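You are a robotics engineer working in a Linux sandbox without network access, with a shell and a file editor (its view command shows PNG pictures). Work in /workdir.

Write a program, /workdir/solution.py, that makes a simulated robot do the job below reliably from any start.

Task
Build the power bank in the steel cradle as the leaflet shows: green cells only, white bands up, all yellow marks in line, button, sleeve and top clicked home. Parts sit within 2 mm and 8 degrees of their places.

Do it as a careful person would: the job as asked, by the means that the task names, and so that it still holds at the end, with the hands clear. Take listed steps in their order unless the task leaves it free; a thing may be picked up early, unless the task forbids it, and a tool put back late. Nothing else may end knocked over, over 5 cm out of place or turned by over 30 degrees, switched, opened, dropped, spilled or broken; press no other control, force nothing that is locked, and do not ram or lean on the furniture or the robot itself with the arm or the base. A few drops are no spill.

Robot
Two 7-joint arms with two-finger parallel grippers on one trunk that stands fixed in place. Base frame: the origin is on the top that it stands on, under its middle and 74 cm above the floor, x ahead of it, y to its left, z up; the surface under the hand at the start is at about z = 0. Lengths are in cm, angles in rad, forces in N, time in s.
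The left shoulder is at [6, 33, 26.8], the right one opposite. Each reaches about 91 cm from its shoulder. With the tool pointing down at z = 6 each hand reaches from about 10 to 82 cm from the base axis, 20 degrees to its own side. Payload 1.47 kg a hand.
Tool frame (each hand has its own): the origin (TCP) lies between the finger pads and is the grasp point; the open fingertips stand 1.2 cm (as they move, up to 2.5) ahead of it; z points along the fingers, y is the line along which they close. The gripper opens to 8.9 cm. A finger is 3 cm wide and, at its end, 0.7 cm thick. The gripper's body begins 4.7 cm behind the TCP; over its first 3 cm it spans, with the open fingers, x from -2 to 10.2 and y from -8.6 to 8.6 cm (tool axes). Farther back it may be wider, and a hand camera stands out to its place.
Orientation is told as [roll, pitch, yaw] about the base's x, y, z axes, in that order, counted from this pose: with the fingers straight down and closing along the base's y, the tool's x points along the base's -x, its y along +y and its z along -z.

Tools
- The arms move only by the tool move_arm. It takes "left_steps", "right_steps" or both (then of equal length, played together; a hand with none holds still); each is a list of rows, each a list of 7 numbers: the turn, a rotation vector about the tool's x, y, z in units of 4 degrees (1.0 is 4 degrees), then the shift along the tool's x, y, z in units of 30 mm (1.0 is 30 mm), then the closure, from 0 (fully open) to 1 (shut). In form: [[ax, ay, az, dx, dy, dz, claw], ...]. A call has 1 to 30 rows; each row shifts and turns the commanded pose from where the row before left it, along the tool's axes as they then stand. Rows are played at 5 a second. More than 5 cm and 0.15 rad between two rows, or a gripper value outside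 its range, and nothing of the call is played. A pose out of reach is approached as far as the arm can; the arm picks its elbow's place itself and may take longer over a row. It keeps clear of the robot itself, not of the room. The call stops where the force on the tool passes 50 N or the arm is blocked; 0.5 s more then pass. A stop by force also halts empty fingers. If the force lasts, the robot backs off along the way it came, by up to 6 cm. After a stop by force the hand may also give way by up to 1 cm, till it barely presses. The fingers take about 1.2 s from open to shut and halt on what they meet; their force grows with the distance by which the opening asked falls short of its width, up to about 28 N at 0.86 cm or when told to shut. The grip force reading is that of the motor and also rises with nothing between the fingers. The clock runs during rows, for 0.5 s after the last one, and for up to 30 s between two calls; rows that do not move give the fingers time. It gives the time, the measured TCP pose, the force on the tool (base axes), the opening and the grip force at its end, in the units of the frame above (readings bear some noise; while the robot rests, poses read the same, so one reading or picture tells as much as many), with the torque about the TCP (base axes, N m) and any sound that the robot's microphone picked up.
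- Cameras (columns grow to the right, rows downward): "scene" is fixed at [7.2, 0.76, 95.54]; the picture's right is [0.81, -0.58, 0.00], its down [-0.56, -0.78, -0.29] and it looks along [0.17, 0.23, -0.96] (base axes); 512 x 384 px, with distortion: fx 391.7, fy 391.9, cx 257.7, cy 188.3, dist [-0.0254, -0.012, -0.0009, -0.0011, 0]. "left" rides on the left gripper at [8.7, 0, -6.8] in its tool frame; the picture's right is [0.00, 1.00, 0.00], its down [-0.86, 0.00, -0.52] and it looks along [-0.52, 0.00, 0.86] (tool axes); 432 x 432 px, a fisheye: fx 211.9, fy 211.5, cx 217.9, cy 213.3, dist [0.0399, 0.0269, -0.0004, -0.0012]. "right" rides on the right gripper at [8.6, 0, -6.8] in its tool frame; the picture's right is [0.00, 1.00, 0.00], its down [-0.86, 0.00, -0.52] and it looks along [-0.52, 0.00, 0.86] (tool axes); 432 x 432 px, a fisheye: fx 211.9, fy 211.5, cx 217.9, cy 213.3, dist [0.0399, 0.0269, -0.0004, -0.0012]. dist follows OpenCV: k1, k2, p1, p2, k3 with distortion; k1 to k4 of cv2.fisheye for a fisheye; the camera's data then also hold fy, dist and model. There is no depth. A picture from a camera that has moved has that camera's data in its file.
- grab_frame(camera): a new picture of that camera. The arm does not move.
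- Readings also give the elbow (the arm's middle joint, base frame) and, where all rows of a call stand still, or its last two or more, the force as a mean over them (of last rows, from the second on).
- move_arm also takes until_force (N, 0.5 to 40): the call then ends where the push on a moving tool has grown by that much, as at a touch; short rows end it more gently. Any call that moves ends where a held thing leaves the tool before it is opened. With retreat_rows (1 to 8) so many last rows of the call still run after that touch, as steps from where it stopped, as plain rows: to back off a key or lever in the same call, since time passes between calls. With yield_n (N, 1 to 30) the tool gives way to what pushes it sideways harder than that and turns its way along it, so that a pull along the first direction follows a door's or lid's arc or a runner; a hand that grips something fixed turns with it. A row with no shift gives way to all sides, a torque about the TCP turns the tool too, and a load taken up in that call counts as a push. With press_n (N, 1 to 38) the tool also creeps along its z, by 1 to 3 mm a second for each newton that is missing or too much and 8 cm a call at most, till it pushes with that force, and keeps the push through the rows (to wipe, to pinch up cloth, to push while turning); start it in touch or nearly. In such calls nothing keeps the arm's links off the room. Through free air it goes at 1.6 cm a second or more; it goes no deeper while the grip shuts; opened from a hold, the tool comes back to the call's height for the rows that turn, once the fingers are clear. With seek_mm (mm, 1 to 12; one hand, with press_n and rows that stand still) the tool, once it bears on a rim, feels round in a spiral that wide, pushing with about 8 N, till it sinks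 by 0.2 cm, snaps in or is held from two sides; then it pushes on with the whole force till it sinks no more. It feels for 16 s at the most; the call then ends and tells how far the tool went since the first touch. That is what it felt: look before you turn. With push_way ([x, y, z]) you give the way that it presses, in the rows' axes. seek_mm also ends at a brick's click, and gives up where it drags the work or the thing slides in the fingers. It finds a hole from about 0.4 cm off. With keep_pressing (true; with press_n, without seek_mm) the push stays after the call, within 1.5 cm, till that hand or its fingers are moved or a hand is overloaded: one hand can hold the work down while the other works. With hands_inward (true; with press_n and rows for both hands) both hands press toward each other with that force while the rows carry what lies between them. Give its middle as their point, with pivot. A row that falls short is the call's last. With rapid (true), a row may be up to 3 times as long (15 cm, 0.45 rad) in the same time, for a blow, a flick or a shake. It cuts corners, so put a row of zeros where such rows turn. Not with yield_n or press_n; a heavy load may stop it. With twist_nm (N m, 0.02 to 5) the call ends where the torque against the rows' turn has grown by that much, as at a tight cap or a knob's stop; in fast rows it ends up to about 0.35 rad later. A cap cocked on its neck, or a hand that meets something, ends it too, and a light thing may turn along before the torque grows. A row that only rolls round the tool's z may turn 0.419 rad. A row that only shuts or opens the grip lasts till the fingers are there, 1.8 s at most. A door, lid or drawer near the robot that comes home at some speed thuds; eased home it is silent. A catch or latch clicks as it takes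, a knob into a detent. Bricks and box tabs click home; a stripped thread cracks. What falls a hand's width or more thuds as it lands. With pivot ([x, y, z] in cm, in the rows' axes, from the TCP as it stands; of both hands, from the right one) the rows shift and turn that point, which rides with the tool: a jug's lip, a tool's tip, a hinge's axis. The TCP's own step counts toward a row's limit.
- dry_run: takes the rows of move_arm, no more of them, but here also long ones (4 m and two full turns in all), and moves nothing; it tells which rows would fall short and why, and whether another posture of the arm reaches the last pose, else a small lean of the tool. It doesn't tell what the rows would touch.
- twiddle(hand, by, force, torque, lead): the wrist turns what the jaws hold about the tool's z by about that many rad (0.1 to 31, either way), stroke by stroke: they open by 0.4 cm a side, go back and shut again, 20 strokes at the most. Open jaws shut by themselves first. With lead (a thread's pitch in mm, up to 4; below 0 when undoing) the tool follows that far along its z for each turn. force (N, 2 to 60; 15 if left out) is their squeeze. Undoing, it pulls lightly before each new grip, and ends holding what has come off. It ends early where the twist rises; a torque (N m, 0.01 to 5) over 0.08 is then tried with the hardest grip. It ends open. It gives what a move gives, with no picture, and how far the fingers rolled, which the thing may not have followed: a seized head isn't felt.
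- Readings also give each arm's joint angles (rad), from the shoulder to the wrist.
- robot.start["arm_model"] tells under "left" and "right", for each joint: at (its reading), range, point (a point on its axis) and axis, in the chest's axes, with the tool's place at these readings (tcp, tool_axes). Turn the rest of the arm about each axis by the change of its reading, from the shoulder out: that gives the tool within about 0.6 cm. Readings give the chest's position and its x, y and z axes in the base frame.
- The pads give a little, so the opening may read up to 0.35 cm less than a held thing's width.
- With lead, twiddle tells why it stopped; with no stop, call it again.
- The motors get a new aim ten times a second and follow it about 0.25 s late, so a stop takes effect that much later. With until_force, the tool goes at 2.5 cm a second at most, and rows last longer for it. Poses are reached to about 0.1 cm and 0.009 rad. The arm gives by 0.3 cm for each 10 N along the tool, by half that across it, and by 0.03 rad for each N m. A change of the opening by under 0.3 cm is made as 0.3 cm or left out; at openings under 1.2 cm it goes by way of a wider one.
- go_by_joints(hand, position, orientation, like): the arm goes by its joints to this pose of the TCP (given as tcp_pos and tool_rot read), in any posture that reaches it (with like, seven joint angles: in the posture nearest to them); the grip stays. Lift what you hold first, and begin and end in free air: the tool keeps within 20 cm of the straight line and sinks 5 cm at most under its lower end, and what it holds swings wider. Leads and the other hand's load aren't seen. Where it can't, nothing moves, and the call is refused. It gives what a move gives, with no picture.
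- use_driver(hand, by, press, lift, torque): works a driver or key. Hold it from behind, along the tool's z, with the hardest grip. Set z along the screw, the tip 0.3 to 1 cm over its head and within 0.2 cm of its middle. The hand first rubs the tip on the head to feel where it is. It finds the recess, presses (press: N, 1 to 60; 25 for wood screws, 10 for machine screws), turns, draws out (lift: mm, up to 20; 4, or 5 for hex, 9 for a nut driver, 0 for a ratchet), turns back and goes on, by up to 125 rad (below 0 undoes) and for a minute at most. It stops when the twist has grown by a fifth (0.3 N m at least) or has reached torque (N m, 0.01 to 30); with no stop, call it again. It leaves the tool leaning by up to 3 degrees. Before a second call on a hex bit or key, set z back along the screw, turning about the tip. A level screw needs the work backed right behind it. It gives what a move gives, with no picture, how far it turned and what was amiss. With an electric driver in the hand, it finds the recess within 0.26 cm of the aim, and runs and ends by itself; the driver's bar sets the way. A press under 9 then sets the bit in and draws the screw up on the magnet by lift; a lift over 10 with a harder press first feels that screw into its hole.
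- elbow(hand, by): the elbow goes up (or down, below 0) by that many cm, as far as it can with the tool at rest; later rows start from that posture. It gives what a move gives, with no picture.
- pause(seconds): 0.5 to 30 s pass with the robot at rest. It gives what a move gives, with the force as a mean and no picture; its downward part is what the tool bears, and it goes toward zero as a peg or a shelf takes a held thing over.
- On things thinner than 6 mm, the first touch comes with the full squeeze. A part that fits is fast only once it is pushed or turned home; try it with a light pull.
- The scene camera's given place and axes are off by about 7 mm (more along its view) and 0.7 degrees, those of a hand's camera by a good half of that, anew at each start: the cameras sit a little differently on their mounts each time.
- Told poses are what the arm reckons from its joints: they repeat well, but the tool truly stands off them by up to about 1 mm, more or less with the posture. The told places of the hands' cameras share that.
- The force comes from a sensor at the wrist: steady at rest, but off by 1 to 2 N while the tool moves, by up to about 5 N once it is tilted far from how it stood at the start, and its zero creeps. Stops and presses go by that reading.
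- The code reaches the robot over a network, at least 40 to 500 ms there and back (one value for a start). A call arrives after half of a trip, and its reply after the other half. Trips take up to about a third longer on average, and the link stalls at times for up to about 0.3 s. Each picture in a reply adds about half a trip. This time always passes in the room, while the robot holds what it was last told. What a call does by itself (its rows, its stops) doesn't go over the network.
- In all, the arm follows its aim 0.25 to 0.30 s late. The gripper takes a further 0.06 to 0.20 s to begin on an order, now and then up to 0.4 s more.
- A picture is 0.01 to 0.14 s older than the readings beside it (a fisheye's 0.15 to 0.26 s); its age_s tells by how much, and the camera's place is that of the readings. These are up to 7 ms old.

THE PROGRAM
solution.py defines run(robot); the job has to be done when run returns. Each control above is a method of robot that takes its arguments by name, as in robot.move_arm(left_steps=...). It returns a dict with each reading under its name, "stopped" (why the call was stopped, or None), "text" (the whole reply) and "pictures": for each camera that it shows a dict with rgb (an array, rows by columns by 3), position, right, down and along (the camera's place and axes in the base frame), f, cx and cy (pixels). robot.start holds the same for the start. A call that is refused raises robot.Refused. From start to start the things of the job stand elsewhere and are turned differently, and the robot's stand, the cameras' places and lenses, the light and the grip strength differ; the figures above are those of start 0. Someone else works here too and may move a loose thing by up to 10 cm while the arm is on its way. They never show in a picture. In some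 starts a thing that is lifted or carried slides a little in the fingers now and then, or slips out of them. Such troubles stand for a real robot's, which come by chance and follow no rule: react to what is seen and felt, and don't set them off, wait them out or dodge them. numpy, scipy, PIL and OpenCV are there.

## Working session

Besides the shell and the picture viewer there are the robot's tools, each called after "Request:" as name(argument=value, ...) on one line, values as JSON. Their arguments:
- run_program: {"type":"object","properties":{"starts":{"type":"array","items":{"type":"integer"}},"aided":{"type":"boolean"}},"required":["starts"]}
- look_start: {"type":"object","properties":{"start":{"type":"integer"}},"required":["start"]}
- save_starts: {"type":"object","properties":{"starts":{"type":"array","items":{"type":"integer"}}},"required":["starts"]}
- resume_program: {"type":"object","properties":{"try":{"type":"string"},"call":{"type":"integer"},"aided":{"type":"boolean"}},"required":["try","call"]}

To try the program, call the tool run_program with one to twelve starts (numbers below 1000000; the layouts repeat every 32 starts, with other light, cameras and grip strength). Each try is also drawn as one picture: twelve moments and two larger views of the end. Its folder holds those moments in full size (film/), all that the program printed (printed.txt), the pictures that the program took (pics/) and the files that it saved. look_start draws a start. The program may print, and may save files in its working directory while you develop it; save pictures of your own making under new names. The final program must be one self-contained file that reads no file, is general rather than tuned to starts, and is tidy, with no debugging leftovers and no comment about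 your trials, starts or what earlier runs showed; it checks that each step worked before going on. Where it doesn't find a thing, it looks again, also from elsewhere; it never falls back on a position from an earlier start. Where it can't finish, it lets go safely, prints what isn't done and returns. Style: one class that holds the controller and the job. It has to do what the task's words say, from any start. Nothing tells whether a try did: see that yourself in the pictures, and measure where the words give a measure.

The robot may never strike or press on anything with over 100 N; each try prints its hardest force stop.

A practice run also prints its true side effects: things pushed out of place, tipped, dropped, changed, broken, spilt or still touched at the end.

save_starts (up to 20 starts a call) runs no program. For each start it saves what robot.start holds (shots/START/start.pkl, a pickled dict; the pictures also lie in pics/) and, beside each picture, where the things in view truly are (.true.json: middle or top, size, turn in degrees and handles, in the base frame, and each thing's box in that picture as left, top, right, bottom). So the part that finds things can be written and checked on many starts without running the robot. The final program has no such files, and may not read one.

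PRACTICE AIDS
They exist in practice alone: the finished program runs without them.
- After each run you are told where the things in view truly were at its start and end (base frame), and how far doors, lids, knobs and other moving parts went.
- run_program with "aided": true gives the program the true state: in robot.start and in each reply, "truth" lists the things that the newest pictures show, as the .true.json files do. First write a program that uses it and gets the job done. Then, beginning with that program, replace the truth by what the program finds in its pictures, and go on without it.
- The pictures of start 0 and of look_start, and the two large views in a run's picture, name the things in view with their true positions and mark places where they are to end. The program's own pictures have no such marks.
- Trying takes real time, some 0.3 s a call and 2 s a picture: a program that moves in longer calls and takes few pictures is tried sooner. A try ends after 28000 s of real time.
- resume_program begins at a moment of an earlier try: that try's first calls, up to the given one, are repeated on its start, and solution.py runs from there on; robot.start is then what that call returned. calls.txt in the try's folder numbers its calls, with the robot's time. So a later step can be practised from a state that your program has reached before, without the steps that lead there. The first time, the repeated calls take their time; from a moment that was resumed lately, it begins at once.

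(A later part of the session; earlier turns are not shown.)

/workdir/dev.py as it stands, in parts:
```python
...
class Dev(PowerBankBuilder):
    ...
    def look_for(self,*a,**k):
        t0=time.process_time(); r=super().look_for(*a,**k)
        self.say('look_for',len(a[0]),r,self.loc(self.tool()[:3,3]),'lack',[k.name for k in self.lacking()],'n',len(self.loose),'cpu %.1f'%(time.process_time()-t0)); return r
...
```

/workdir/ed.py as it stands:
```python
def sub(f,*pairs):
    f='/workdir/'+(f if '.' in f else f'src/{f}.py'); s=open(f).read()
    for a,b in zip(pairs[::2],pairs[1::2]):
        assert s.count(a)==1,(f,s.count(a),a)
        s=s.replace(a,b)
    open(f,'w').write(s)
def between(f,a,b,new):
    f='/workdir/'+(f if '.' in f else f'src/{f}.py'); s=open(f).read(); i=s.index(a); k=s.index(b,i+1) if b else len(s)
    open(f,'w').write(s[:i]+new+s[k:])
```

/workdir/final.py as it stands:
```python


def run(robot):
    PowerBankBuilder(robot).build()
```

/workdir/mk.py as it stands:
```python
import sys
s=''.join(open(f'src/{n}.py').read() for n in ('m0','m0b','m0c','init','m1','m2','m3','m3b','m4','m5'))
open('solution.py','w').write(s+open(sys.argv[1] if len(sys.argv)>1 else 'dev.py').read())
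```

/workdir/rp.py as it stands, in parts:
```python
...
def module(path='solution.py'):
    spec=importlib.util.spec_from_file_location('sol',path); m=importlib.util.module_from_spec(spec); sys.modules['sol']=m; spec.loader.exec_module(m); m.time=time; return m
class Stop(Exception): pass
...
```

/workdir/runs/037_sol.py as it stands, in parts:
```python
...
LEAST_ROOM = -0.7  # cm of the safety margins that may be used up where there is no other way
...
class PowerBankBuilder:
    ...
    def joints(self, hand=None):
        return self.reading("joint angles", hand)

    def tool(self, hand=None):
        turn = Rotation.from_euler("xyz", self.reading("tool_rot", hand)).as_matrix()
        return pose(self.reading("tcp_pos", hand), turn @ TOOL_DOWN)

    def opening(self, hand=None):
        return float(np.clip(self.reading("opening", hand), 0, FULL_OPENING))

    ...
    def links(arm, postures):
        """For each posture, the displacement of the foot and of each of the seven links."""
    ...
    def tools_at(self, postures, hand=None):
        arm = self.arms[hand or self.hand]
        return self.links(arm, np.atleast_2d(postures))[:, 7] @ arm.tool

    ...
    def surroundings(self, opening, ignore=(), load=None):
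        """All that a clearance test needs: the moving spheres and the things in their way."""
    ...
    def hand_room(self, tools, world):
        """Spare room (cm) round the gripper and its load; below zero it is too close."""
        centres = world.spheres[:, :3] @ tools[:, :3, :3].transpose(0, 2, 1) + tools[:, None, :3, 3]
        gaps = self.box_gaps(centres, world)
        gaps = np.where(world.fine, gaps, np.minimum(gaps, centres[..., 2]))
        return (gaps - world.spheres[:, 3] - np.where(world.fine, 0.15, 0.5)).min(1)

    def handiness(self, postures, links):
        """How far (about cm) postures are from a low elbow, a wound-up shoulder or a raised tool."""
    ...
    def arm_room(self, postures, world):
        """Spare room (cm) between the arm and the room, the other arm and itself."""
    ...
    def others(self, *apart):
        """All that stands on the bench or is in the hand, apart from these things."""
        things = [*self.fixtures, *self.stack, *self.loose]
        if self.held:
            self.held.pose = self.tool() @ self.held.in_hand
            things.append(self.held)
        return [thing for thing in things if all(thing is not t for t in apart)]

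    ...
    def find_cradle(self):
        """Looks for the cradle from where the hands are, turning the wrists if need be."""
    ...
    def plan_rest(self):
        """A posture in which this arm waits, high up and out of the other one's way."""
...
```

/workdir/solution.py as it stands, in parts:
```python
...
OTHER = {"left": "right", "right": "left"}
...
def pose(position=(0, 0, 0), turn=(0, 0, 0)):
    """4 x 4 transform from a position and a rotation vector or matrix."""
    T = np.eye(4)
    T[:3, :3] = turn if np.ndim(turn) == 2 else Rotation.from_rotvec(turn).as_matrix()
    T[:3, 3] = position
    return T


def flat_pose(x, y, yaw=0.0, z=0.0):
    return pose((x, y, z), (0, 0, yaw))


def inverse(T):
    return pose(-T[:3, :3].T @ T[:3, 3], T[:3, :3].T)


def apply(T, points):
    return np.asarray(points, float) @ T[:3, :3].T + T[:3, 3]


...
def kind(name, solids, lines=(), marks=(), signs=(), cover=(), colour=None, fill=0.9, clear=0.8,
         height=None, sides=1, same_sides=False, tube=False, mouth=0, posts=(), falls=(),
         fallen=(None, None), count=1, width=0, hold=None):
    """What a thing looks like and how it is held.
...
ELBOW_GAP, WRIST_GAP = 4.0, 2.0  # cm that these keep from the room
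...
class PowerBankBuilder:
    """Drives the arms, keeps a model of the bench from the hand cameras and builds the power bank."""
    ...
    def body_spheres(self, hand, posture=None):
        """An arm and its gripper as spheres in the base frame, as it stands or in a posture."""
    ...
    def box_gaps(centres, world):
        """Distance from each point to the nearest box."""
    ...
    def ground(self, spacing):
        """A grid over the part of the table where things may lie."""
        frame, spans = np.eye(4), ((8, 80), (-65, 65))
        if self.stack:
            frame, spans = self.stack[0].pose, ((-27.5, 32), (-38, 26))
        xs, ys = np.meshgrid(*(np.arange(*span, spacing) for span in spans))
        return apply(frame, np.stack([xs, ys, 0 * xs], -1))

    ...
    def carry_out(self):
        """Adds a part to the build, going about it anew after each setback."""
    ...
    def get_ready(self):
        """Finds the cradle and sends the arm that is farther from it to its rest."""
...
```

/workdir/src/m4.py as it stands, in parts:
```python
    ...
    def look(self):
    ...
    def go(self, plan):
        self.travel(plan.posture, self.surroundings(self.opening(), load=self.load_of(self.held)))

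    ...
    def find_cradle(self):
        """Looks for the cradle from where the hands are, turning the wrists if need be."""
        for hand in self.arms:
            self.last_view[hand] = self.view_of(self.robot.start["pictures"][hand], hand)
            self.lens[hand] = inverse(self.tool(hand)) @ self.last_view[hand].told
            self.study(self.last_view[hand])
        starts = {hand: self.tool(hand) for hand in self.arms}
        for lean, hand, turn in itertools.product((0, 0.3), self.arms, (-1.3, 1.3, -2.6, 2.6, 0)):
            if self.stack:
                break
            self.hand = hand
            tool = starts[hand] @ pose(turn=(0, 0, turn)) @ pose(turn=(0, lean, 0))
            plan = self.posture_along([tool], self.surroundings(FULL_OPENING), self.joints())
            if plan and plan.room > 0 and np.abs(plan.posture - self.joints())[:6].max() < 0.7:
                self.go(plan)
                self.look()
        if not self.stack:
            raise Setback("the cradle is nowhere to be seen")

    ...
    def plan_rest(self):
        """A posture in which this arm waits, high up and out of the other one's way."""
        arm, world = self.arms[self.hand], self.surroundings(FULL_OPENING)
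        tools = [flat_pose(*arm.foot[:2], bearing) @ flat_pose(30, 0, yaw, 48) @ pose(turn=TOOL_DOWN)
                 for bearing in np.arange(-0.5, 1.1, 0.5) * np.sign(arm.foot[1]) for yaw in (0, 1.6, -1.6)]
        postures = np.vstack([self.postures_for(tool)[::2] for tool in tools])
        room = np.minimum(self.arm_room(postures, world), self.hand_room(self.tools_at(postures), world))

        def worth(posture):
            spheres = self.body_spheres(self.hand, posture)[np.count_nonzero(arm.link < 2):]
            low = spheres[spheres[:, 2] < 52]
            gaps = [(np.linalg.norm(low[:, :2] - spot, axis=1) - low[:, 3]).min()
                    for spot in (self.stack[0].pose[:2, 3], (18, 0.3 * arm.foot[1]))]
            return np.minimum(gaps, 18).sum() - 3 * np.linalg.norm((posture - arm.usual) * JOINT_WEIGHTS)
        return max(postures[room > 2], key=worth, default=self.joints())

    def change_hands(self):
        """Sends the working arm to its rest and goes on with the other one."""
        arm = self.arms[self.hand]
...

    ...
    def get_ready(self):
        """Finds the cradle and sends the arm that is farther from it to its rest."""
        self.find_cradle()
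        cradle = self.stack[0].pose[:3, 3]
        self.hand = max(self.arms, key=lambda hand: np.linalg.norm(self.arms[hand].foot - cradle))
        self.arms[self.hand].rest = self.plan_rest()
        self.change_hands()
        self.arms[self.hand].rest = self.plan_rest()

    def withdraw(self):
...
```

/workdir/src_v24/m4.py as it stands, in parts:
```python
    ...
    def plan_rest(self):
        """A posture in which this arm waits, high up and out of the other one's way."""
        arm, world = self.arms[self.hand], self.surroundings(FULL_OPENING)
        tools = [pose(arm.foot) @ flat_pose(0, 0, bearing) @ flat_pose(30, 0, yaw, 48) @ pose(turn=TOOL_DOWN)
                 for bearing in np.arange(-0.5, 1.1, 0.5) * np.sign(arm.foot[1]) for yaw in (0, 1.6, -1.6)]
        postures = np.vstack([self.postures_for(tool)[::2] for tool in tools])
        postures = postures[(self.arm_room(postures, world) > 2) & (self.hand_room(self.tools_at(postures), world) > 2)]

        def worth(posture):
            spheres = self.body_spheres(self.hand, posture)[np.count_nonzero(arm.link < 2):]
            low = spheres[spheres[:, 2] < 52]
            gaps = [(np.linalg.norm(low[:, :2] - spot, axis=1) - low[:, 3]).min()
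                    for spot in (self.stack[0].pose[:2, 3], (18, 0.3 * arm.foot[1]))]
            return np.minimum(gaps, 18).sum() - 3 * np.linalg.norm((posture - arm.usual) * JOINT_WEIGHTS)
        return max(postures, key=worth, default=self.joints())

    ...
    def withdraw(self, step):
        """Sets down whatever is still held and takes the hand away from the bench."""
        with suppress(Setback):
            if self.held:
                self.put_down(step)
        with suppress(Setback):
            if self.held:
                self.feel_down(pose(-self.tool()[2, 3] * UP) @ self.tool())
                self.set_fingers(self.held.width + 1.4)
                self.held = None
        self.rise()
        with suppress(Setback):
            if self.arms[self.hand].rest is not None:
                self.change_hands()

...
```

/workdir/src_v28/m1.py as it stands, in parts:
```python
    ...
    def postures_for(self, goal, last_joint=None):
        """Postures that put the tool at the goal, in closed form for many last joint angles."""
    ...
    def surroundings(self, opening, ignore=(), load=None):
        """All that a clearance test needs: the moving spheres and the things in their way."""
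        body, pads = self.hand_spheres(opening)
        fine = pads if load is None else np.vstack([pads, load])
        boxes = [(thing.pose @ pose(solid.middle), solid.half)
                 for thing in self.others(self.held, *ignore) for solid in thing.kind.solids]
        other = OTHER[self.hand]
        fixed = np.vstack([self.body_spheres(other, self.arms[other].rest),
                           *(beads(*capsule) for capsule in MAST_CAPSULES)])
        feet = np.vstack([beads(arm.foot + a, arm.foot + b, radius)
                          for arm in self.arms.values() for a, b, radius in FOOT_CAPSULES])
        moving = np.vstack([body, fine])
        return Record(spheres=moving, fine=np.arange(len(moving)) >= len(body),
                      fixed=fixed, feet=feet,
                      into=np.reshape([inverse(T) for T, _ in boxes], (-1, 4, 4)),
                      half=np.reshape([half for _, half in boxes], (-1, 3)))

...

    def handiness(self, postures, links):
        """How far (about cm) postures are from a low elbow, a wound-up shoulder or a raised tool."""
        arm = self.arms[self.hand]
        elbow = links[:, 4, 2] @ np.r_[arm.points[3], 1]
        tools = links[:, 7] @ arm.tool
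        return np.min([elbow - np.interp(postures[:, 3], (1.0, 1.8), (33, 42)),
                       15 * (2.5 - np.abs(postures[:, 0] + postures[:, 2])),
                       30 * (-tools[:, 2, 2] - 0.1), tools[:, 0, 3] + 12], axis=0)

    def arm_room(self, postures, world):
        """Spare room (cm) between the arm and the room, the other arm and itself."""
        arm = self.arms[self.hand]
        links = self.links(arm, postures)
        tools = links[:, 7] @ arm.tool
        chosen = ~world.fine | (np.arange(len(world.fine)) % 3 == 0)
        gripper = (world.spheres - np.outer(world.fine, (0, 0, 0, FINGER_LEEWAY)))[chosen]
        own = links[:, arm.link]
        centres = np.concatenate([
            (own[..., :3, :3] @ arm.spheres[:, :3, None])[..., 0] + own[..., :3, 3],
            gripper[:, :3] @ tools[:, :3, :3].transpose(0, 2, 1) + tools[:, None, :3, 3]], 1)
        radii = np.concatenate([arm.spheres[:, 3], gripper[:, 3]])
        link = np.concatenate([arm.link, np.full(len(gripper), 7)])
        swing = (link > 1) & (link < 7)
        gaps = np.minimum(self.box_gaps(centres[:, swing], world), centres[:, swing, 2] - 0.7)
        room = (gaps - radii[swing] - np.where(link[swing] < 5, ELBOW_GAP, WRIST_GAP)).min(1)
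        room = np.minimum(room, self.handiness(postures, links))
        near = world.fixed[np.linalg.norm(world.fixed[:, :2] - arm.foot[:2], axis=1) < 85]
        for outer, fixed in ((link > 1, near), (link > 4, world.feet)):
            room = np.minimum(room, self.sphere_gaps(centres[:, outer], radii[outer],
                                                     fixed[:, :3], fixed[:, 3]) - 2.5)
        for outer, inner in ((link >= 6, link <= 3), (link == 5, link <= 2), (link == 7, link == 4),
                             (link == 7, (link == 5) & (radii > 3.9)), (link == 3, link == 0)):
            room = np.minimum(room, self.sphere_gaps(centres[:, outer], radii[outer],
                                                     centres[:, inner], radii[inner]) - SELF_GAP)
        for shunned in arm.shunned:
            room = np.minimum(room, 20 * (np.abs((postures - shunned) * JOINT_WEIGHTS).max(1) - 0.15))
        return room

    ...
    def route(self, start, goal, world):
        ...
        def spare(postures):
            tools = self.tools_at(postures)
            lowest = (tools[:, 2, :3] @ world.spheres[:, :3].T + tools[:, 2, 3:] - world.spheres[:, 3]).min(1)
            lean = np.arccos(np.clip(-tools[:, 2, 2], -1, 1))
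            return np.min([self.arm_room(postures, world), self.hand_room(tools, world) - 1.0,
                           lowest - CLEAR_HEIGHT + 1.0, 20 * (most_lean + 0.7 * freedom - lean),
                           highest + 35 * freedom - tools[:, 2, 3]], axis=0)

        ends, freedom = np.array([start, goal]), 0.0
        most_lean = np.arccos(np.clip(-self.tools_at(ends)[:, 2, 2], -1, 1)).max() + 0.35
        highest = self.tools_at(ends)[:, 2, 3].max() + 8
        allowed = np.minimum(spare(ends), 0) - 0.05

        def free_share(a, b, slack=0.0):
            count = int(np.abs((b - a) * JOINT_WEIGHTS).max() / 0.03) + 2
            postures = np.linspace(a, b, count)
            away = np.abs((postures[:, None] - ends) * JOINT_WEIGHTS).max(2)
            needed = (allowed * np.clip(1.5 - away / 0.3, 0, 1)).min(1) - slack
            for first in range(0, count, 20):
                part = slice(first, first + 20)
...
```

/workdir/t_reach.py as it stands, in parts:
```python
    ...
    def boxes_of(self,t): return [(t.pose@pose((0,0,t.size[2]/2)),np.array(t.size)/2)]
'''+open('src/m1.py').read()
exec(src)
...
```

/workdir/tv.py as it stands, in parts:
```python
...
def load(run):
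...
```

```bash
cd /workdir && cat > t16.py <<'E'
import rp,pickle,sys,json,glob,time,resource,traceback,numpy as np,cv2
m=rp.module(sys.argv[2] if len(sys.argv)>2 else 'solution.py'); s=sys.argv[1]
start=pickle.load(open(f'shots/{s}/start.pkl','rb'))
pics=sorted(f for f in glob.glob(f'runs/037_start{s}/pics/*.json') if '000_' not in f)
class Kin:
    class Refused(Exception): pass
    def __init__(r): r.start=start; r.n=0
    def note(r,*a): r.n+=1; print(r.n,*a,'cpu',round(time.process_time(),1),'MB',resource.getrusage(0).ru_maxrss//1024,flush=True)
    def go_by_joints(r,hand,position,orientation,like):
        r.note('go',hand,np.round(position,1),np.round(like,2))
        return {f'{hand}_tcp_pos':position,f'{hand}_tool_rot':orientation,f'{hand}_joint angles':like,'stopped':None,'text':''}
    def pause(r,seconds): r.note('pause'); return {'stopped':None,'text':''}
    def grab_frame(r,camera):
        r.note('grab',camera)
        if not pics: raise rp.Stop('no more pictures')
        f=pics.pop(0); p=json.load(open(f)); p['rgb']=cv2.imread(f[:-4]+'png')[...,::-1].copy()
        return {'stopped':None,'text':'','pictures':{camera:p}}
j=m.PowerBankBuilder(Kin())
if __name__=='__main__':
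  try:
    j.get_ready(); print('ready',j.hand); j.carry_out()
  except Exception: traceback.print_exc(limit=-4)
  print([(t.kind.name,t.pose[:3,3].round(1).tolist()) for t in j.stack+j.loose]); print(resource.getrusage(0).ru_maxrss//1024)
E
timeout 250 python3 t16.py 5049 > o0.txt 2>&1 & timeout 250 python3 t16.py 5050 > o1.txt 2>&1; wait; cat o0.txt o1.txt | cut -c1-220
```

```text
1 go left [27.5 40.9 27.7] [-0.73 -0.94  0.25  2.6   0.2   1.47  0.89] cpu 2.2 MB 322
2 go left [27.5 40.9 27.7] [-0.65 -0.92  0.2   2.6   0.16  1.46 -0.73] cpu 2.2 MB 322
3 go left [27.6 41.  27.6] [-0.58 -0.91  0.16  2.6   0.12  1.44 -2.34] cpu 2.2 MB 322
4 pause cpu 2.2 MB 322
5 grab left cpu 2.2 MB 322
6 go right [ 33.8 -23.7  38.2] [ 1.13 -0.72 -0.49  2.12 -0.33  1.69 -1.84] cpu 5.8 MB 874
7 go right [ 32.3 -18.6  48. ] [ 1.22 -0.53 -0.42  1.73 -0.22  1.9  -1.27] cpu 5.8 MB 874
ready left
8 go left [39.5 42.5 23.7] [-0.58 -0.42  0.32  2.41  0.04  1.16 -1.99] cpu 8.7 MB 874
9 go left [51.5 37.9 15. ] [-0.58  0.07  0.48  2.21 -0.04  0.87 -1.65] cpu 8.7 MB 874
10 pause cpu 8.7 MB 874
11 grab left cpu 8.7 MB 874
Traceback (most recent call last):
  File "/workdir/solution.py", line 1243, in look_for
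    self.look()
    ~~~~~~~~~^^
  File "/workdir/solution.py", line 1192, in look
    picture = self.call("grab_frame", camera=self.hand)["pictures"][self.hand]
              ~~~~~~~~~^^^^^^^^^^^^^^^^^^^^^^^^^^^^^^^^
  File "/workdir/solution.py", line 287, in call
    reply = getattr(self.robot, control)(**arguments)
  File "/workdir/t16.py", line 15, in grab_frame
    if not pics: raise rp.Stop('no more pictures')
                 ^^^^^^^^^^^^^^^^^^^^^^^^^^^^^^^^^
rp.Stop: no more pictures
[('cradle', [56.8, 32.0, 0.0]), ('cell', [38.7, 42.5, 0.0]), ('shell', [31.0, 39.4, 0.0]), ('top', [43.5, 38.4, 0.0])]
874
Traceback (most recent call last):
  File "/workdir/solution.py", line 1847, in get_ready
    self.change_hands()
    ~~~~~~~~~~~~~~~~~^^
  File "/workdir/solution.py", line 1387, in change_hands
    self.go(Record(posture=arm.rest))
    ~~~~~~~^^^^^^^^^^^^^^^^^^^^^^^^^^
  File "/workdir/solution.py", line 1201, in go
    self.travel(plan.posture, self.surroundings(self.opening(), load=self.load_of(self.held)))
    ~~~~~~~~~~~^^^^^^^^^^^^^^^^^^^^^^^^^^^^^^^^^^^^^^^^^^^^^^^^^^^^^^^^^^^^^^^^^^^^^^^^^^^^^^^
  File "/workdir/solution.py", line 653, in travel
    raise Setback("there is no free route for the arm")
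sol.Setback: there is no free route for the arm
[('cradle', [56.1, 31.3, 0.0]), ('cell', [44.4, 25.7, 0.0]), ('cell', [26.9, 36.8, 0.0])]
559
```

```bash
cd /workdir && cat > t17.py <<'E'
import sys; sys.argv=['x','5050']
from t16 import *
j.find_cradle(); cradle=j.stack[0].pose[:3,3]
j.hand=max(j.arms,key=lambda h:np.linalg.norm(j.arms[h].foot-cradle)); print(j.hand)
for h in j.arms: print(h,j.joints(h),j.tool(h)[:3,3],j.arms[h].foot)
rest=j.plan_rest(); print('rest',rest,j.tools_at(rest)[0][:3,3])
W=j.surroundings(j.opening())
P=np.linspace(j.joints(),rest,15); T=j.tools_at(P)
print('arm',j.arm_room(P,W)); print('hand',j.hand_room(T,W)); print('handy',j.handiness(P,j.links(j.arms[j.hand],P))); print(T[:,:3,3].T)
print([(t.kind.name,t.pose[:3,3].round(1)) for t in j.others()])
E
python3 t17.py; cat src/init.py; grep -n "def others" -A14 src/m*.py | cut -d- -f3-
```

```text
right
left [-0.99 -0.38  0.4   2.06  0.15  1.43  2.51] [39.15 50.73 34.02] [ 6.   32.98  0.  ]
right [-1.83 -1.5   0.61  2.2   0.81  2.24  1.93] [ 32.73 -33.    33.93] [  6.   -33.02   0.  ]
rest [-0.58 -0.64  0.58  1.71  0.36  1.96  1.09] [ 32.33 -18.64  48.  ]
arm [-8.78 -7.01 -5.27 -3.58 -3.04 -2.47 -1.86 -1.21 -0.55  0.14  0.85  1.56  2.27  2.99  3.69]
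hand [0.29 0.79 1.38 2.05 2.8  3.62 4.51 5.47 6.49 7.28 6.69 6.19 5.84 5.67 5.73]
handy [-8.78 -7.01 -5.27 -3.57 -1.91 -0.3   1.25  2.74  4.16  5.51  6.78  7.96  9.25 10.65 11.95]
[[ 32.7   32.52  32.28  32.    31.72  31.45  31.22  31.05  30.96  30.96  31.06  31.25  31.53  31.9   32.33]
 [-33.   -31.49 -30.11 -28.85 -27.71 -26.67 -25.74 -24.87 -24.05 -23.26 -22.46 -21.63 -20.73 -19.75 -18.64]
 [ 33.98  35.26  36.53  37.78  39.    40.18  41.31  42.4   43.42  44.38  45.28  46.09  46.82  47.46  48.  ]]
[('bench', array([56.1, 31.3,  0. ])), ('leaflet', array([70.5, 26.5,  0. ])), ('leaflet', array([59.8, 17.4,  0. ])), ('cradle', array([56.1, 31.3,  0. ])), ('cell', array([44.4, 25.7,  0. ])), ('cell', array([26.9, 36.8,  0. ]))]
CLEAR_HEIGHT = 8.5  # cm; above this the hand clears all loose parts
SELF_GAP = 3.3  # cm that the links keep from each other
ELBOW_GAP, WRIST_GAP = 4.0, 2.0  # cm that these keep from the room
FINGER_LEEWAY = 1.3  # cm by which the fingers may come nearer
LEAST_ROOM = -0.7  # cm of the safety margins that may be used up where there is no other way
FOREARM_ROLL = 2.62  # rad; beyond it the robot swings the elbow out by itself
LEANS = np.radians([*range(-40, 71, 10), -35, 65])
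MOUNT_SPREAD = np.array([0.3, 0.3, 0.4, 0.006, 0.006, 0.006])
JOINT_WEIGHTS = np.array([1, 1, 1, 1, 0.7, 0.7, 0.35])


class PowerBankBuilder:
    """Drives the arms, keeps a model of the bench from the hand cameras and builds the power bank."""

    def __init__(self, robot):
        self.robot, self.state = robot, dict(robot.start)
        self.random = np.random.default_rng(0)
        self.hand, self.claw = "left", {"left": 0.0, "right": 0.0}
        self.arms = {hand: self.read_arm(hand) for hand in self.claw}
        self.mounts = {hand: np.eye(4) for hand in self.claw}
        self.views_taken, self.table_colour = {hand: 0 for hand in self.claw}, {}
        self.fixtures, self.stack, self.loose, self.landmarks, self.held = [], [], [], [], None
        self.step, self.unchecked, self.clicked, self.shaken = STEPS[0], False, set(), False
        self.tumbled, self.sleeve_up = set(), UP
        self.failed_grips, self.misfits, self.strikes = [], [], 0
        self.last_view, self.lens, self.views = {}, {}, []
        self.patches, self.unseen = np.zeros((0, 3)), np.zeros(0)
        self.leaflet_scores = np.zeros((len(LEAFLET_LINES), len(LEAFLET_SHIFTS)))

src/m3.py:4:    def others(self, *apart):
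        """All that stands on the bench or is in the hand, apart from these things."""
        things = [*self.fixtures, *self.stack, *self.loose]
        if self.held:
            self.held.pose = self.tool() @ self.held.in_hand
            things.append(self.held)
        return [thing for thing in things if all(thing is not t for t in apart)]

    def ground(self, spacing):
        """A grid over the part of the table where things may lie."""
        frame, spans = np.eye(4), ((8, 80), (-65, 65))
        if self.stack:
            frame, spans = self.stack[0].pose, ((-27.5, 32), (-38, 26))
        xs, ys = np.meshgrid(*(np.arange(*span, spacing) for span in spans))
        return apply(frame, np.stack([xs, ys, 0 * xs], -1))
```

View /workdir/shots/5050/pics/000_scene.png

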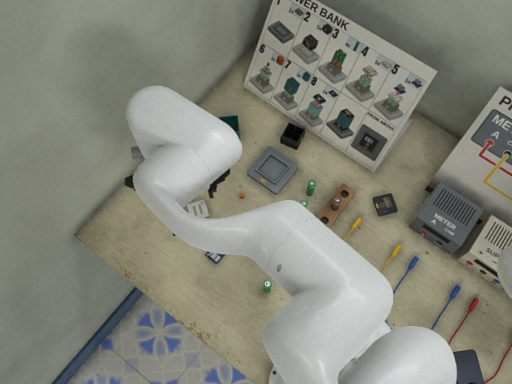

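```bash
cd /workdir && cp -r src src_v37 && cat ed.py | head -20 && cat > tmp_a.py <<'E'
from ed import *
sub('src/m1.py',"""                      fixed=fixed, feet=feet,
""","""                      fixed=fixed, feet=feet, unhandy=0.0,
""")
sub('src/m1.py',"self.handiness(postures, links))\n        near","self.handiness(postures, links) + world.unhandy)\n        near")
sub('src/m1.py',"""        ends, freedom = np.array([start, goal]), 0.0
""","""        ends, freedom = np.array([start, goal]), 0.0
        handiness = self.handiness(ends, self.links(self.arms[self.hand], ends))
        world.unhandy = max(0.0, LEAST_ROOM - handiness.min())  # the way may be as unhandy as its ends
""")
sub('src/m4.py',"""        postures = np.vstack([self.postures_for(tool)[::2] for tool in tools])
        room = np.minimum(self.arm_room(postures, world), self.hand_room(self.tools_at(postures), world))
""","""        groups = (self.postures_for(tool)[::2] for tool in tools if self.hand_room(tool[None], world) > 2)
        postures = [posture for group in groups if len(group)
                    for posture in group[self.arm_room(group, world) > 2]]
""")
sub('src/m4.py',"max(postures[room > 2], key=worth","max(postures, key=worth")
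sub('src/m4.py',"""                self.go(plan)
                self.look()
        if not self.stack:""","""                with suppress(Setback):
                    self.go(plan)
                    self.look()
        if not self.stack:""")
sub('src/m4.py',"""        self.hand = max(self.arms, key=lambda hand: np.linalg.norm(self.arms[hand].foot - cradle))
        self.arms[self.hand].rest = self.plan_rest()
        self.change_hands()
        self.arms[self.hand].rest = self.plan_rest()
""","""        idle = self.hand = max(self.arms, key=lambda hand: np.linalg.norm(self.arms[hand].foot - cradle))
        for attempt in range(6):
            if self.hand == idle:
                self.arms[idle].rest = self.plan_rest() if attempt < 5 else self.joints()
                with suppress(Setback):
                    self.change_hands()
        self.arms[self.hand].rest = self.plan_rest()
""")
E
python3 tmp_a.py && python3 mk.py final.py && timeout 250 python3 t16.py 5050 2>&1 | cut -c1-200 | grep -v "^ "; ls shots | wc -l; ls shots | tr '\n' ' '; ls shots/5050/pics; python3 -c "
import json;print(json.load(open('shots/5050/pics/000_scene.true.json')).__repr__()[:700])"
```

```text
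def sub(f,*pairs):
    f='/workdir/'+(f if '.' in f else f'src/{f}.py'); s=open(f).read()
    for a,b in zip(pairs[::2],pairs[1::2]):
        assert s.count(a)==1,(f,s.count(a),a)
        s=s.replace(a,b)
    open(f,'w').write(s)
def between(f,a,b,new):
    f='/workdir/'+(f if '.' in f else f'src/{f}.py'); s=open(f).read(); i=s.index(a); k=s.index(b,i+1) if b else len(s)
    open(f,'w').write(s[:i]+new+s[k:])
1 go right [ 32.7 -33.   34. ] [-1.83 -1.5   0.61  2.2   0.81  2.24  1.93] cpu 80.3 MB 166
ready left
2 go left [53.  35.1 15. ] [-0.74  0.13  0.71  2.16 -0.11  0.89  2.39] cpu 82.6 MB 172
3 pause cpu 82.6 MB 172
4 grab left cpu 82.6 MB 172
Traceback (most recent call last):
rp.Stop: no more pictures
[('cradle', [56.1, 31.3, 0.0]), ('cell', [44.4, 25.7, 0.0]), ('cell', [26.9, 36.8, 0.0])]
172
34
0 1 10 11 12 13 14 15 16 17 18 19 2 20 21 22 23 24 25 26 27 28 29 3 30 31 4 5 5049 5050 6 7 8 9 000_left.json
000_left.png
000_left.true.json
000_right.json
000_right.png
000_right.true.json
000_scene.json
000_scene.png
000_scene.true.json
{'time_s': 0.0, 'things': [{'name': 'black cell shell', 'centre': [64.8, 25.0, 1.8], 'size': [5.0, 5.0, 3.6], 'yaw': -34.0, 'tilt': 0, 'foot_top_z': [0.0, 3.6], 'box': [280, 122, 305, 150]}, {'name': 'green cell', 'centre': [44.5, 25.9, 3.3], 'size': [1.8, 1.8, 6.5], 'yaw': -96.0, 'tilt': 0, 'foot_top_z': [0.0, 6.5], 'box': [300, 199, 308, 209]}, {'name': 'green cell', 'centre': [49.3, 23.2, 3.3], 'size': [1.8, 1.8, 6.5], 'yaw': -21.0, 'tilt': 0, 'foot_top_z': [0.0, 6.5], 'box': [306, 179, 316, 197]}, {'name': 'green cell', 'centre': [27.0, 36.9, 3.3], 'size': [1.8, 1.8, 6.5], 'yaw': 77.0, 'tilt': 0, 'foot_top_z': [0.0, 6.5], 'box': [263, 279, 272, 293]}, {'name': 'green cell', 'centre': [29
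```

Request:
save_starts(starts=[7000,7001,7002,7003,7004,7005,7006,7007,7008,7009,7010,7011,7012,7013,7014,7015,7016,7017,7018,5054])

```text
shots/7000: start.pkl, pics/000_scene.true.json, pics/000_right.true.json, pics/000_left.true.json
shots/7001: start.pkl, pics/000_scene.true.json, pics/000_right.true.json, pics/000_left.true.json
shots/7002: start.pkl, pics/000_scene.true.json, pics/000_right.true.json, pics/000_left.true.json
shots/7003: start.pkl, pics/000_scene.true.json, pics/000_right.true.json, pics/000_left.true.json
shots/7004: start.pkl, pics/000_scene.true.json, pics/000_right.true.json, pics/000_left.true.json
shots/7005: start.pkl, pics/000_scene.true.json, pics/000_right.true.json, pics/000_left.true.json
shots/7006: start.pkl, pics/000_scene.true.json, pics/000_right.true.json, pics/000_left.true.json
shots/7007: start.pkl, pics/000_scene.true.json, pics/000_right.true.json, pics/000_left.true.json
shots/7008: start.pkl, pics/000_scene.true.json, pics/000_right.true.json, pics/000_left.true.json
shots/7009: start.pkl, pics/000_scene.true.json, pics/000_right.true.json, pics/000_left.true.json
shots/7010: start.pkl, pics/000_scene.true.json, pics/000_right.true.json, pics/000_left.true.json
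shots/7011: start.pkl, pics/000_scene.true.json, pics/000_right.true.json, pics/000_left.true.json
shots/7012: start.pkl, pics/000_scene.true.json, pics/000_right.true.json, pics/000_left.true.json
shots/7013: start.pkl, pics/000_scene.true.json, pics/000_right.true.json, pics/000_left.true.json
shots/7014: start.pkl, pics/000_scene.true.json, pics/000_right.true.json, pics/000_left.true.json
shots/7015: start.pkl, pics/000_scene.true.json, pics/000_right.true.json, pics/000_left.true.json
shots/7016: start.pkl, pics/000_scene.true.json, pics/000_right.true.json, pics/000_left.true.json
shots/7017: start.pkl, pics/000_scene.true.json, pics/000_right.true.json, pics/000_left.true.json
shots/7018: start.pkl, pics/000_scene.true.json, pics/000_right.true.json, pics/000_left.true.json
shots/5054: start.pkl, pics/000_scene.true.json, pics/000_right.true.json, pics/000_left.true.json
```

```bash
cd /workdir && cat > t17.py <<'E'
import sys; sys.argv=['x','5050']
from t16 import *
j.find_cradle(); cradle=j.stack[0].pose[:3,3]
j.hand='right'
rest=j.plan_rest()
W=j.surroundings(j.opening()); W.unhandy=20
P=np.linspace(j.joints(),rest,15); T=j.tools_at(P)
print('arm',j.arm_room(P,W))
real=j.sphere_gaps
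def spy(*a):
    g=real(*a); print('  gaps',len(a[1]),len(a[3]),g); return g
j.sphere_gaps=spy; j.arm_room(P,W)
arm=j.arms['right']
for p in P[[0,2,4,6,8]]:
    S=j.body_spheres('right',p)[:len(arm.link)]; g=j.box_gaps(S[:,:3],W)-S[:,3]; i=g[arm.link>1].argmin(); print(S[arm.link>1][i],arm.link[arm.link>1][i],g[arm.link>1][i], m.apply(m.inverse(j.stack[0].pose),S[arm.link>1][i,:3]))
E
python3 t17.py; grep -n "ARM_CAPSULES =" -A12 solution.py
```

```text
arm [-4.55 -4.38 -4.04 -3.58 -3.04 -2.47 -1.86 -1.21 -0.55  0.14  0.85  1.56  2.27  2.99  3.69]
  gaps 107 109 [ 9.77  7.94  6.38  5.31  4.91  5.27  5.87  5.99  6.06  6.66  7.72  9.12 10.73 12.45 14.24]
  gaps 74 12 [23.08 24.21 25.39 26.63 27.92 28.49 29.02 29.61 30.25 30.95 31.7  32.51 33.38 34.3  35.29]
  gaps 62 30 [ 9.91 11.05 12.28 13.46 13.75 14.12 14.58 15.13 15.77 16.5  17.27 18.14 19.1  20.16 21.29]
  gaps 12 21 [15.68 16.   16.31 16.62 16.92 17.21 17.5  17.77 18.04 18.3  18.56 18.8  19.04 19.27 19.49]
  gaps 50 13 [12.39 12.56 12.76 12.99 13.25 13.54 13.87 14.22 14.6  15.01 15.45 15.91 16.39 16.74 17.06]
  gaps 50 3 [10.34 10.52 10.72 10.92 11.14 11.36 11.58 11.82 12.06 12.31 12.57 12.84 13.11 13.38 13.67]
  gaps 9 7 [8.69 8.69 8.69 8.69 8.69 8.69 8.69 8.69 8.7  8.7  8.7  8.7  8.7  8.7  8.7 ]
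[ 13.72 -35.1   26.81   4.7 ] 2 -0.5522677421569826 [76.67 17.8  26.81]
[ 13.97 -33.69  26.81   4.7 ] 2 -0.04340715408325213 [75.51 16.97 26.81]
[ 13.96 -32.26  26.81   4.7 ] 2 0.9554212570190428 [74.52 15.94 26.81]
[ 13.7  -30.86  26.81   4.7 ] 2 2.1433599472045897 [73.72 14.76 26.81]
[ 13.19 -29.52  26.8    4.7 ] 2 3.4542730331420897 [73.15 13.45 26.8 ]
24:ARM_CAPSULES = [
25-    (0, (0, 0, 3), (0, 0, 26.8), 5.0), (1, (0, 0, 26.8), (0, -6, 26.8), 4.8),
26-    (2, (0, -8, 26.8), (0, -8, 36.5), 4.7), (2, (0, -8, 36.5), (0, 0, 36.5), 4.7),
27-    (2, (0, 0, 36.5), (0, 0, 44), 4.7), (3, (0, 0, 45), (5.25, -3, 56.1), 4.5),
28-    (3, (5.25, -3, 56.1), (5.25, 5, 56.1), 4.4), (4, (5.25, 7.5, 56.1), (-2.5, 7.5, 64), 4.3),
29-    (4, (-2.5, 7.5, 64), (-2.5, 0, 64), 4.3), (4, (-2.5, 0, 64), (-2.5, 0, 71), 4.2),
30-    (5, (-2.5, 0, 72), (-2.5, 0, 76), 4.0), (5, (-2.5, 0, 76), (-2.5, 6, 85), 3.2),
31-    (5, (-2.5, 6, 85), (-2.5, 6, 90.4), 3.6), (6, (-2.5, 4.5, 90.4), (-2.5, -2, 90.4), 4.2),
32-    (6, (-2.5, -2, 90.4), (-10.1, 0, 88.5), 4.2), (6, (-10.1, 0, 88.5), (-10.1, 0, 101), 4.0)]
33-MAST_CAPSULES = [((0, 0, 2), (0, 0, 4), 5.0), ((-8, 0, 10), (7, 0, 10), 2.6),
34-                 ((2, 0, 10), (-15.5, 0, 68), 2.5), ((-17, 0, 72), (-17, 0, 83), 7.0)]
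35-# The zone round an arm's foot, with its flange and plugs, that the robot keeps its hands out of.
36-FOOT_CAPSULES = [((1.7, 0, 5.5), (-2.7, 0, 5.5), 6.1), ((0.9, 0, 10), (-2.2, 0, 10), 6.0),
```

```bash
cd /workdir && grep -n "handiness" src/*.py dev.py | cut -c1-120; cat > tmp_a.py <<'E'
from ed import *
sub('src/m1.py',"unhandy=0.0,","leeway=0.0,")
sub('src/m1.py',"""        handiness = self.handiness(ends, self.links(self.arms[self.hand], ends))
        world.unhandy = max(0.0, LEAST_ROOM - handiness.min())  # the way may be as unhandy as its ends
""","""        at_ends = self.link_room(ends, self.links(self.arms[self.hand], ends), world).min(0)
        world.leeway = np.maximum(LEAST_ROOM - at_ends, 0)  # what is cramped at an end may stay so
""")
between('src/m1.py',"    def handiness(","    def arm_room(",'''    def link_room(self, postures, links, world):
        """For each posture, the spare room (cm) round each sphere from the upper arm to the wrist,
        and how far it is from a low elbow, a wound-up shoulder, a raised tool and the wall behind."""
        arm = self.arms[self.hand]
        link, spheres = arm.link[arm.link > 1], arm.spheres[arm.link > 1]
        centres = (links[:, link, :3, :3] @ spheres[:, :3, None])[..., 0] + links[:, link, :3, 3]
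        gaps = np.minimum(self.box_gaps(centres, world), centres[..., 2] - 0.7)
        elbow = links[:, 4, 2] @ np.r_[arm.points[3], 1]
        tools = links[:, 7] @ arm.tool
        return np.column_stack([gaps - spheres[:, 3] - np.where(link < 5, ELBOW_GAP, WRIST_GAP),
                                elbow - np.interp(postures[:, 3], (1.0, 1.8), (33, 42)),
                                15 * (2.5 - np.abs(postures[:, 0] + postures[:, 2])),
                                30 * (-tools[:, 2, 2] - 0.1), tools[:, 0, 3] + 12])

''')
between('src/m1.py',"        swing = (link > 1) & (link < 7)","        near = world.fixed[","""        room = (self.link_room(postures, links, world) + world.leeway).min(1)
""")
sub('src/m1.py',"a raised tool and the wall behind.","a raised tool and reaching backward.")
E
python3 tmp_a.py && python3 mk.py final.py && awk 'length>110' solution.py | wc -l; timeout 250 python3 t16.py 5050 2>&1 | cut -c1-200 | grep -v "^ "
cat > t18.py <<'E'
# opening moves on many starts, with the true cradle
import rp,pickle,sys,json,glob,time,resource,numpy as np
m=rp.module()
CR={0:(32.6,27,-90),6:(32.6,47,-90),18:(32.6,37,-90),20:(27.6,42,-90),30:(22.6,27,-90)}
for k in (2,5,8,13,21,24): CR[k]=CR[0]
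for k in (12,17,23,31): CR[k]=CR[6]
class Kin:
    class Refused(Exception): pass
    def __init__(r,start): r.start=start; r.n=0
    def go_by_joints(r,hand,position,orientation,like):
        r.n+=1; return {f'{hand}_tcp_pos':position,f'{hand}_tool_rot':orientation,f'{hand}_joint angles':like,'stopped':None,'text':''}
class J(m.PowerBankBuilder):
    fails=0
    def route(s,*a):
        p=super().route(*a); s.fails+=p is None; return p
    def look(s):
        import copy
        v=copy.copy(s.last_view[s.hand]); v.told=s.tool()@s.lens[s.hand]; s.views.append(v); s.looked=getattr(s,'looked',0)+1
        if not s.stack: s.fake()
    def fake(s):
        x,y,a=s.cr; T=m.flat_pose(x,y,np.radians(a)); s.stack=[m.Record(kind=m.CRADLE,pose=T,seat=np.eye(4),sightings=[])]
        s.fixtures=[m.Record(kind=m.BENCH,pose=T),m.Record(kind=m.LEAFLET,pose=T@m.flat_pose(0,15,0)@m.LEAFLET_LEAN)]
        s.patches=s.ground(3).reshape(-1,3); s.unseen=np.ones(len(s.patches))
for s in sys.argv[1:]:
    t=time.process_time(); j=J(Kin(pickle.load(open(f'shots/{s}/start.pkl','rb')))); j.cr=CR.get(int(s)%32,(56.3,31.4,-135)); out=[]
    try:
        j.get_ready(); out.append((j.hand,j.robot.n,j.fails))
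        h=m.OTHER[j.hand]; out.append(j.tool(h)[:3,3].round().tolist())
        j.look_for(j.patches,np.ones(len(j.patches))); out.append((j.robot.n,j.fails))
    except m.Setback as e: out.append(e)
    print(s,*out,'cpu',round(time.process_time()-t),'MB',resource.getrusage(0).ru_maxrss//1024,'BAD'*bool(j.fails),flush=True)
E
L=$(ls shots); timeout 500 python3 t18.py $(echo $L | tr ' ' '\n' | awk 'NR%2') > o0.txt 2>&1 & timeout 500 python3 t18.py $(echo $L | tr ' ' '\n' | awk 'NR%2==0') > o1.txt 2>&1; wait; cat o0.txt o1.txt | cut -c1-150
```

```text
src/m1.py:209:    def handiness(self, postures, links):
src/m1.py:234:        room = np.minimum(room, self.handiness(postures, links) + world.unhandy)
src/m1.py:281:        handiness = self.handiness(ends, self.links(self.arms[self.hand], ends))
src/m1.py:282:        world.unhandy = max(0.0, LEAST_ROOM - handiness.min())  # the way may be as unhandy as its ends
0
Traceback (most recent call last):
ValueError: operands could not be broadcast together with shapes (128,57,3) (57,128,3) 
[('cradle', [56.1, 31.3, 0.0]), ('cell', [44.4, 25.7, 0.0]), ('cell', [26.9, 36.8, 0.0])]
166
Traceback (most recent call last):
  File "/workdir/t18.py", line 27, in <module>
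    j.get_ready(); out.append((j.hand,j.robot.n,j.fails))
    ~~~~~~~~~~~^^
  File "/workdir/solution.py", line 1854, in get_ready
    self.arms[idle].rest = self.plan_rest() if attempt < 5 else self.joints()
                           ~~~~~~~~~~~~~~^^
  File "/workdir/solution.py", line 1380, in plan_rest
    for posture in group[self.arm_room(group, world) > 2]]
                         ~~~~~~~~~~~~~^^^^^^^^^^^^^^
  File "/workdir/solution.py", line 519, in arm_room
    room = (self.link_room(postures, links, world) + world.leeway).min(1)
            ~~~~~~~~~~~~~~^^^^^^^^^^^^^^^^^^^^^^^^
  File "/workdir/solution.py", line 497, in link_room
    centres = (links[:, link, :3, :3] @ spheres[:, :3, None])[..., 0] + links[:, link, :3, 3]
              ~~~~~~~~~~~~~~~~~~~~~~~~~~~~~~~~~~~~~~~~~~~~~~~~~~~~~~~~^~~~~~~~~~~~~~~~~~~~~~~
ValueError: operands could not be broadcast together with shapes (128,57,3) (57,128,3) 
Traceback (most recent call last):
  File "/workdir/t18.py", line 27, in <module>
    j.get_ready(); out.append((j.hand,j.robot.n,j.fails))
    ~~~~~~~~~~~^^
  File "/workdir/solution.py", line 1854, in get_ready
    self.arms[idle].rest = self.plan_rest() if attempt < 5 else self.joints()
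                           ~~~~~~~~~~~~~~^^
  File "/workdir/solution.py", line 1380, in plan_rest
    for posture in group[self.arm_room(group, world) > 2]]
                         ~~~~~~~~~~~~~^^^^^^^^^^^^^^
  File "/workdir/solution.py", line 519, in arm_room
    room = (self.link_room(postures, links, world) + world.leeway).min(1)
            ~~~~~~~~~~~~~~^^^^^^^^^^^^^^^^^^^^^^^^
  File "/workdir/solution.py", line 497, in link_room
    centres = (links[:, link, :3, :3] @ spheres[:, :3, None])[..., 0] + links[:, link, :3, 3]
              ~~~~~~~~~~~~~~~~~~~~~~~~~~~~~~~~~~~~~~~~~~~~~~~~~~~~~~~~^~~~~~~~~~~~~~~~~~~~~~~
ValueError: operands could not be broadcast together with shapes (127,57,3) (57,127,3) 
```

```bash
cd /workdir && cat > tmp_a.py <<'E'
from ed import *
sub('src/m1.py',"""        centres = (links[:, link, :3, :3] @ spheres[:, :3, None])[..., 0] + links[:, link, :3, 3]
""","""        own = links[:, link]
        centres = (own[..., :3, :3] @ spheres[:, :3, None])[..., 0] + own[..., :3, 3]
""")
E
python3 tmp_a.py && python3 mk.py final.py; timeout 250 python3 t16.py 5050 2>&1 | cut -c1-200 | grep -v "^ "
L=$(ls shots); timeout 400 python3 t18.py $(echo $L | tr ' ' '\n' | awk 'NR%2') > o0.txt 2>&1 & timeout 400 python3 t18.py $(echo $L | tr ' ' '\n' | awk 'NR%2==0') > o1.txt 2>&1; wait; cat o0.txt o1.txt | cut -c1-150
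```

```text
1 go right [ 31.5 -27.   39.8] [-1.42 -1.21  0.6   2.04  0.66  2.15  1.65] cpu 2.9 MB 167
2 go right [ 31.  -23.   44.7] [-1.   -0.92  0.59  1.88  0.51  2.05  1.37] cpu 2.9 MB 167
3 go right [ 32.3 -18.6  48. ] [-0.58 -0.64  0.58  1.71  0.36  1.96  1.09] cpu 2.9 MB 167
ready left
4 go left [53.  35.1 15. ] [-0.74  0.13  0.71  2.16 -0.11  0.89  2.39] cpu 5.3 MB 171
5 pause cpu 5.3 MB 171
6 grab left cpu 5.3 MB 171
Traceback (most recent call last):
rp.Stop: no more pictures
[('cradle', [56.1, 31.3, 0.0]), ('cell', [44.4, 25.7, 0.0]), ('cell', [26.9, 36.8, 0.0])]
171
0 ('left', 1, 0) [36.0, -33.0, 48.0] (3, 0) cpu 10 MB 269 
10 ('left', 5, 0) [32.0, -19.0, 48.0] (6, 0) cpu 5 MB 367 
12 ('left', 2, 0) [36.0, -33.0, 48.0] (3, 0) cpu 7 MB 367 
14 ('left', 2, 0) [32.0, -19.0, 48.0] (3, 0) cpu 5 MB 367 
16 ('left', 2, 0) [32.0, -19.0, 48.0] (3, 0) cpu 7 MB 367 
18 ('left', 2, 0) [36.0, -33.0, 48.0] (4, 0) cpu 8 MB 367 
2 ('left', 2, 0) [36.0, -33.0, 48.0] (3, 0) cpu 9 MB 367 
21 ('left', 2, 0) [36.0, -33.0, 48.0] (3, 0) cpu 9 MB 367 
23 ('left', 2, 0) [36.0, -33.0, 48.0] (4, 0) cpu 7 MB 367 
25 ('left', 1, 0) [32.0, -19.0, 48.0] (2, 0) cpu 4 MB 367 
27 ('left', 2, 0) [36.0, -33.0, 48.0] (3, 0) cpu 6 MB 367 
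29 ('left', 1, 0) [32.0, -19.0, 48.0] (2, 0) cpu 6 MB 367 
30 ('left', 2, 0) [36.0, -33.0, 48.0] (5, 0) cpu 11 MB 393 
4 ('left', 2, 0) [32.0, -19.0, 48.0] (3, 0) cpu 6 MB 393 
5049 ('left', 5, 0) [32.0, -19.0, 48.0] (6, 0) cpu 5 MB 393 
5054 ('left', 2, 0) [36.0, -33.0, 48.0] (5, 0) cpu 9 MB 393 
7 ('left', 1, 0) [32.0, -19.0, 48.0] (2, 0) cpu 5 MB 393 
7001 ('left', 1, 0) [32.0, -19.0, 48.0] (2, 0) cpu 5 MB 393 
7003 ('left', 2, 0) [32.0, -19.0, 48.0] (3, 0) cpu 6 MB 393 
7005 ('left', 2, 0) [32.0, -19.0, 48.0] (3, 0) cpu 6 MB 393 
7007 ('left', 2, 0) [36.0, -33.0, 48.0] (3, 0) cpu 7 MB 393 
7009 ('left', 1, 0) [32.0, -19.0, 48.0] (2, 0) cpu 6 MB 393 
7011 ('left', 1, 0) [32.0, -19.0, 48.0] (2, 0) cpu 5 MB 393 
7013 ('left', 1, 0) [36.0, -33.0, 48.0] (3, 0) cpu 8 MB 393 
7015 ('left', 1, 0) [32.0, -19.0, 48.0] (2, 0) cpu 5 MB 393 
7017 ('left', 1, 0) [32.0, -19.0, 48.0] (2, 0) cpu 5 MB 393 
8 ('left', 1, 0) [36.0, -33.0, 48.0] (4, 0) cpu 8 MB 393 
1 ('left', 2, 0) [32.0, -19.0, 48.0] (3, 0) cpu 6 MB 172 
11 ('left', 2, 0) [32.0, -19.0, 48.0] (3, 0) cpu 6 MB 188 
13 ('left', 2, 0) [36.0, -33.0, 48.0] (4, 0) cpu 8 MB 378 
15 ('left', 2, 0) [32.0, -19.0, 48.0] (3, 0) cpu 7 MB 378 
17 ('left', 3, 0) [36.0, -33.0, 48.0] (4, 0) cpu 7 MB 378 
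19 ('left', 5, 0) [32.0, -19.0, 48.0] (6, 0) cpu 5 MB 378 
20 ('left', 3, 0) [36.0, -33.0, 48.0] (4, 0) cpu 9 MB 378 
22 ('left', 2, 0) [32.0, -19.0, 48.0] (3, 0) cpu 5 MB 378 
24 ('left', 1, 0) [36.0, -33.0, 48.0] (4, 0) cpu 8 MB 378 
26 ('left', 5, 0) [32.0, -19.0, 48.0] (6, 0) cpu 5 MB 394 
28 ('left', 4, 0) [32.0, -19.0, 48.0] (5, 0) cpu 6 MB 420 
3 ('left', 2, 0) [32.0, -19.0, 48.0] (3, 0) cpu 7 MB 420 
31 ('left', 3, 0) [36.0, -33.0, 48.0] (4, 0) cpu 7 MB 420 
5 ('left', 2, 0) [36.0, -33.0, 48.0] (4, 0) cpu 9 MB 420 
5050 ('left', 3, 0) [32.0, -19.0, 48.0] (4, 0) cpu 5 MB 420 
6 ('left', 3, 0) [36.0, -33.0, 48.0] (5, 0) cpu 8 MB 420 
7000 ('left', 2, 0) [36.0, -33.0, 48.0] (4, 0) cpu 9 MB 420 
7002 ('left', 2, 0) [32.0, -19.0, 48.0] (3, 0) cpu 7 MB 420 
7004 ('left', 2, 0) [32.0, -19.0, 48.0] (3, 0) cpu 6 MB 420 
7006 ('left', 2, 0) [36.0, -33.0, 48.0] (5, 0) cpu 12 MB 420 
7008 ('left', 2, 0) [36.0, -33.0, 48.0] (4, 0) cpu 8 MB 420 
7010 ('left', 2, 0) [36.0, -33.0, 48.0] (4, 0) cpu 8 MB 420 
7012 ('left', 2, 0) [32.0, -19.0, 48.0] (3, 0) cpu 6 MB 420 
7014 ('left', 3, 0) [36.0, -33.0, 48.0] (5, 0) cpu 6 MB 420 
7016 ('left', 1, 0) [36.0, -33.0, 48.0] (3, 0) cpu 9 MB 420 
7018 ('left', 2, 0) [32.0, -19.0, 48.0] (3, 0) cpu 8 MB 420 
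9 ('left', 5, 0) [32.0, -19.0, 48.0] (6, 0) cpu 6 MB 420 
```

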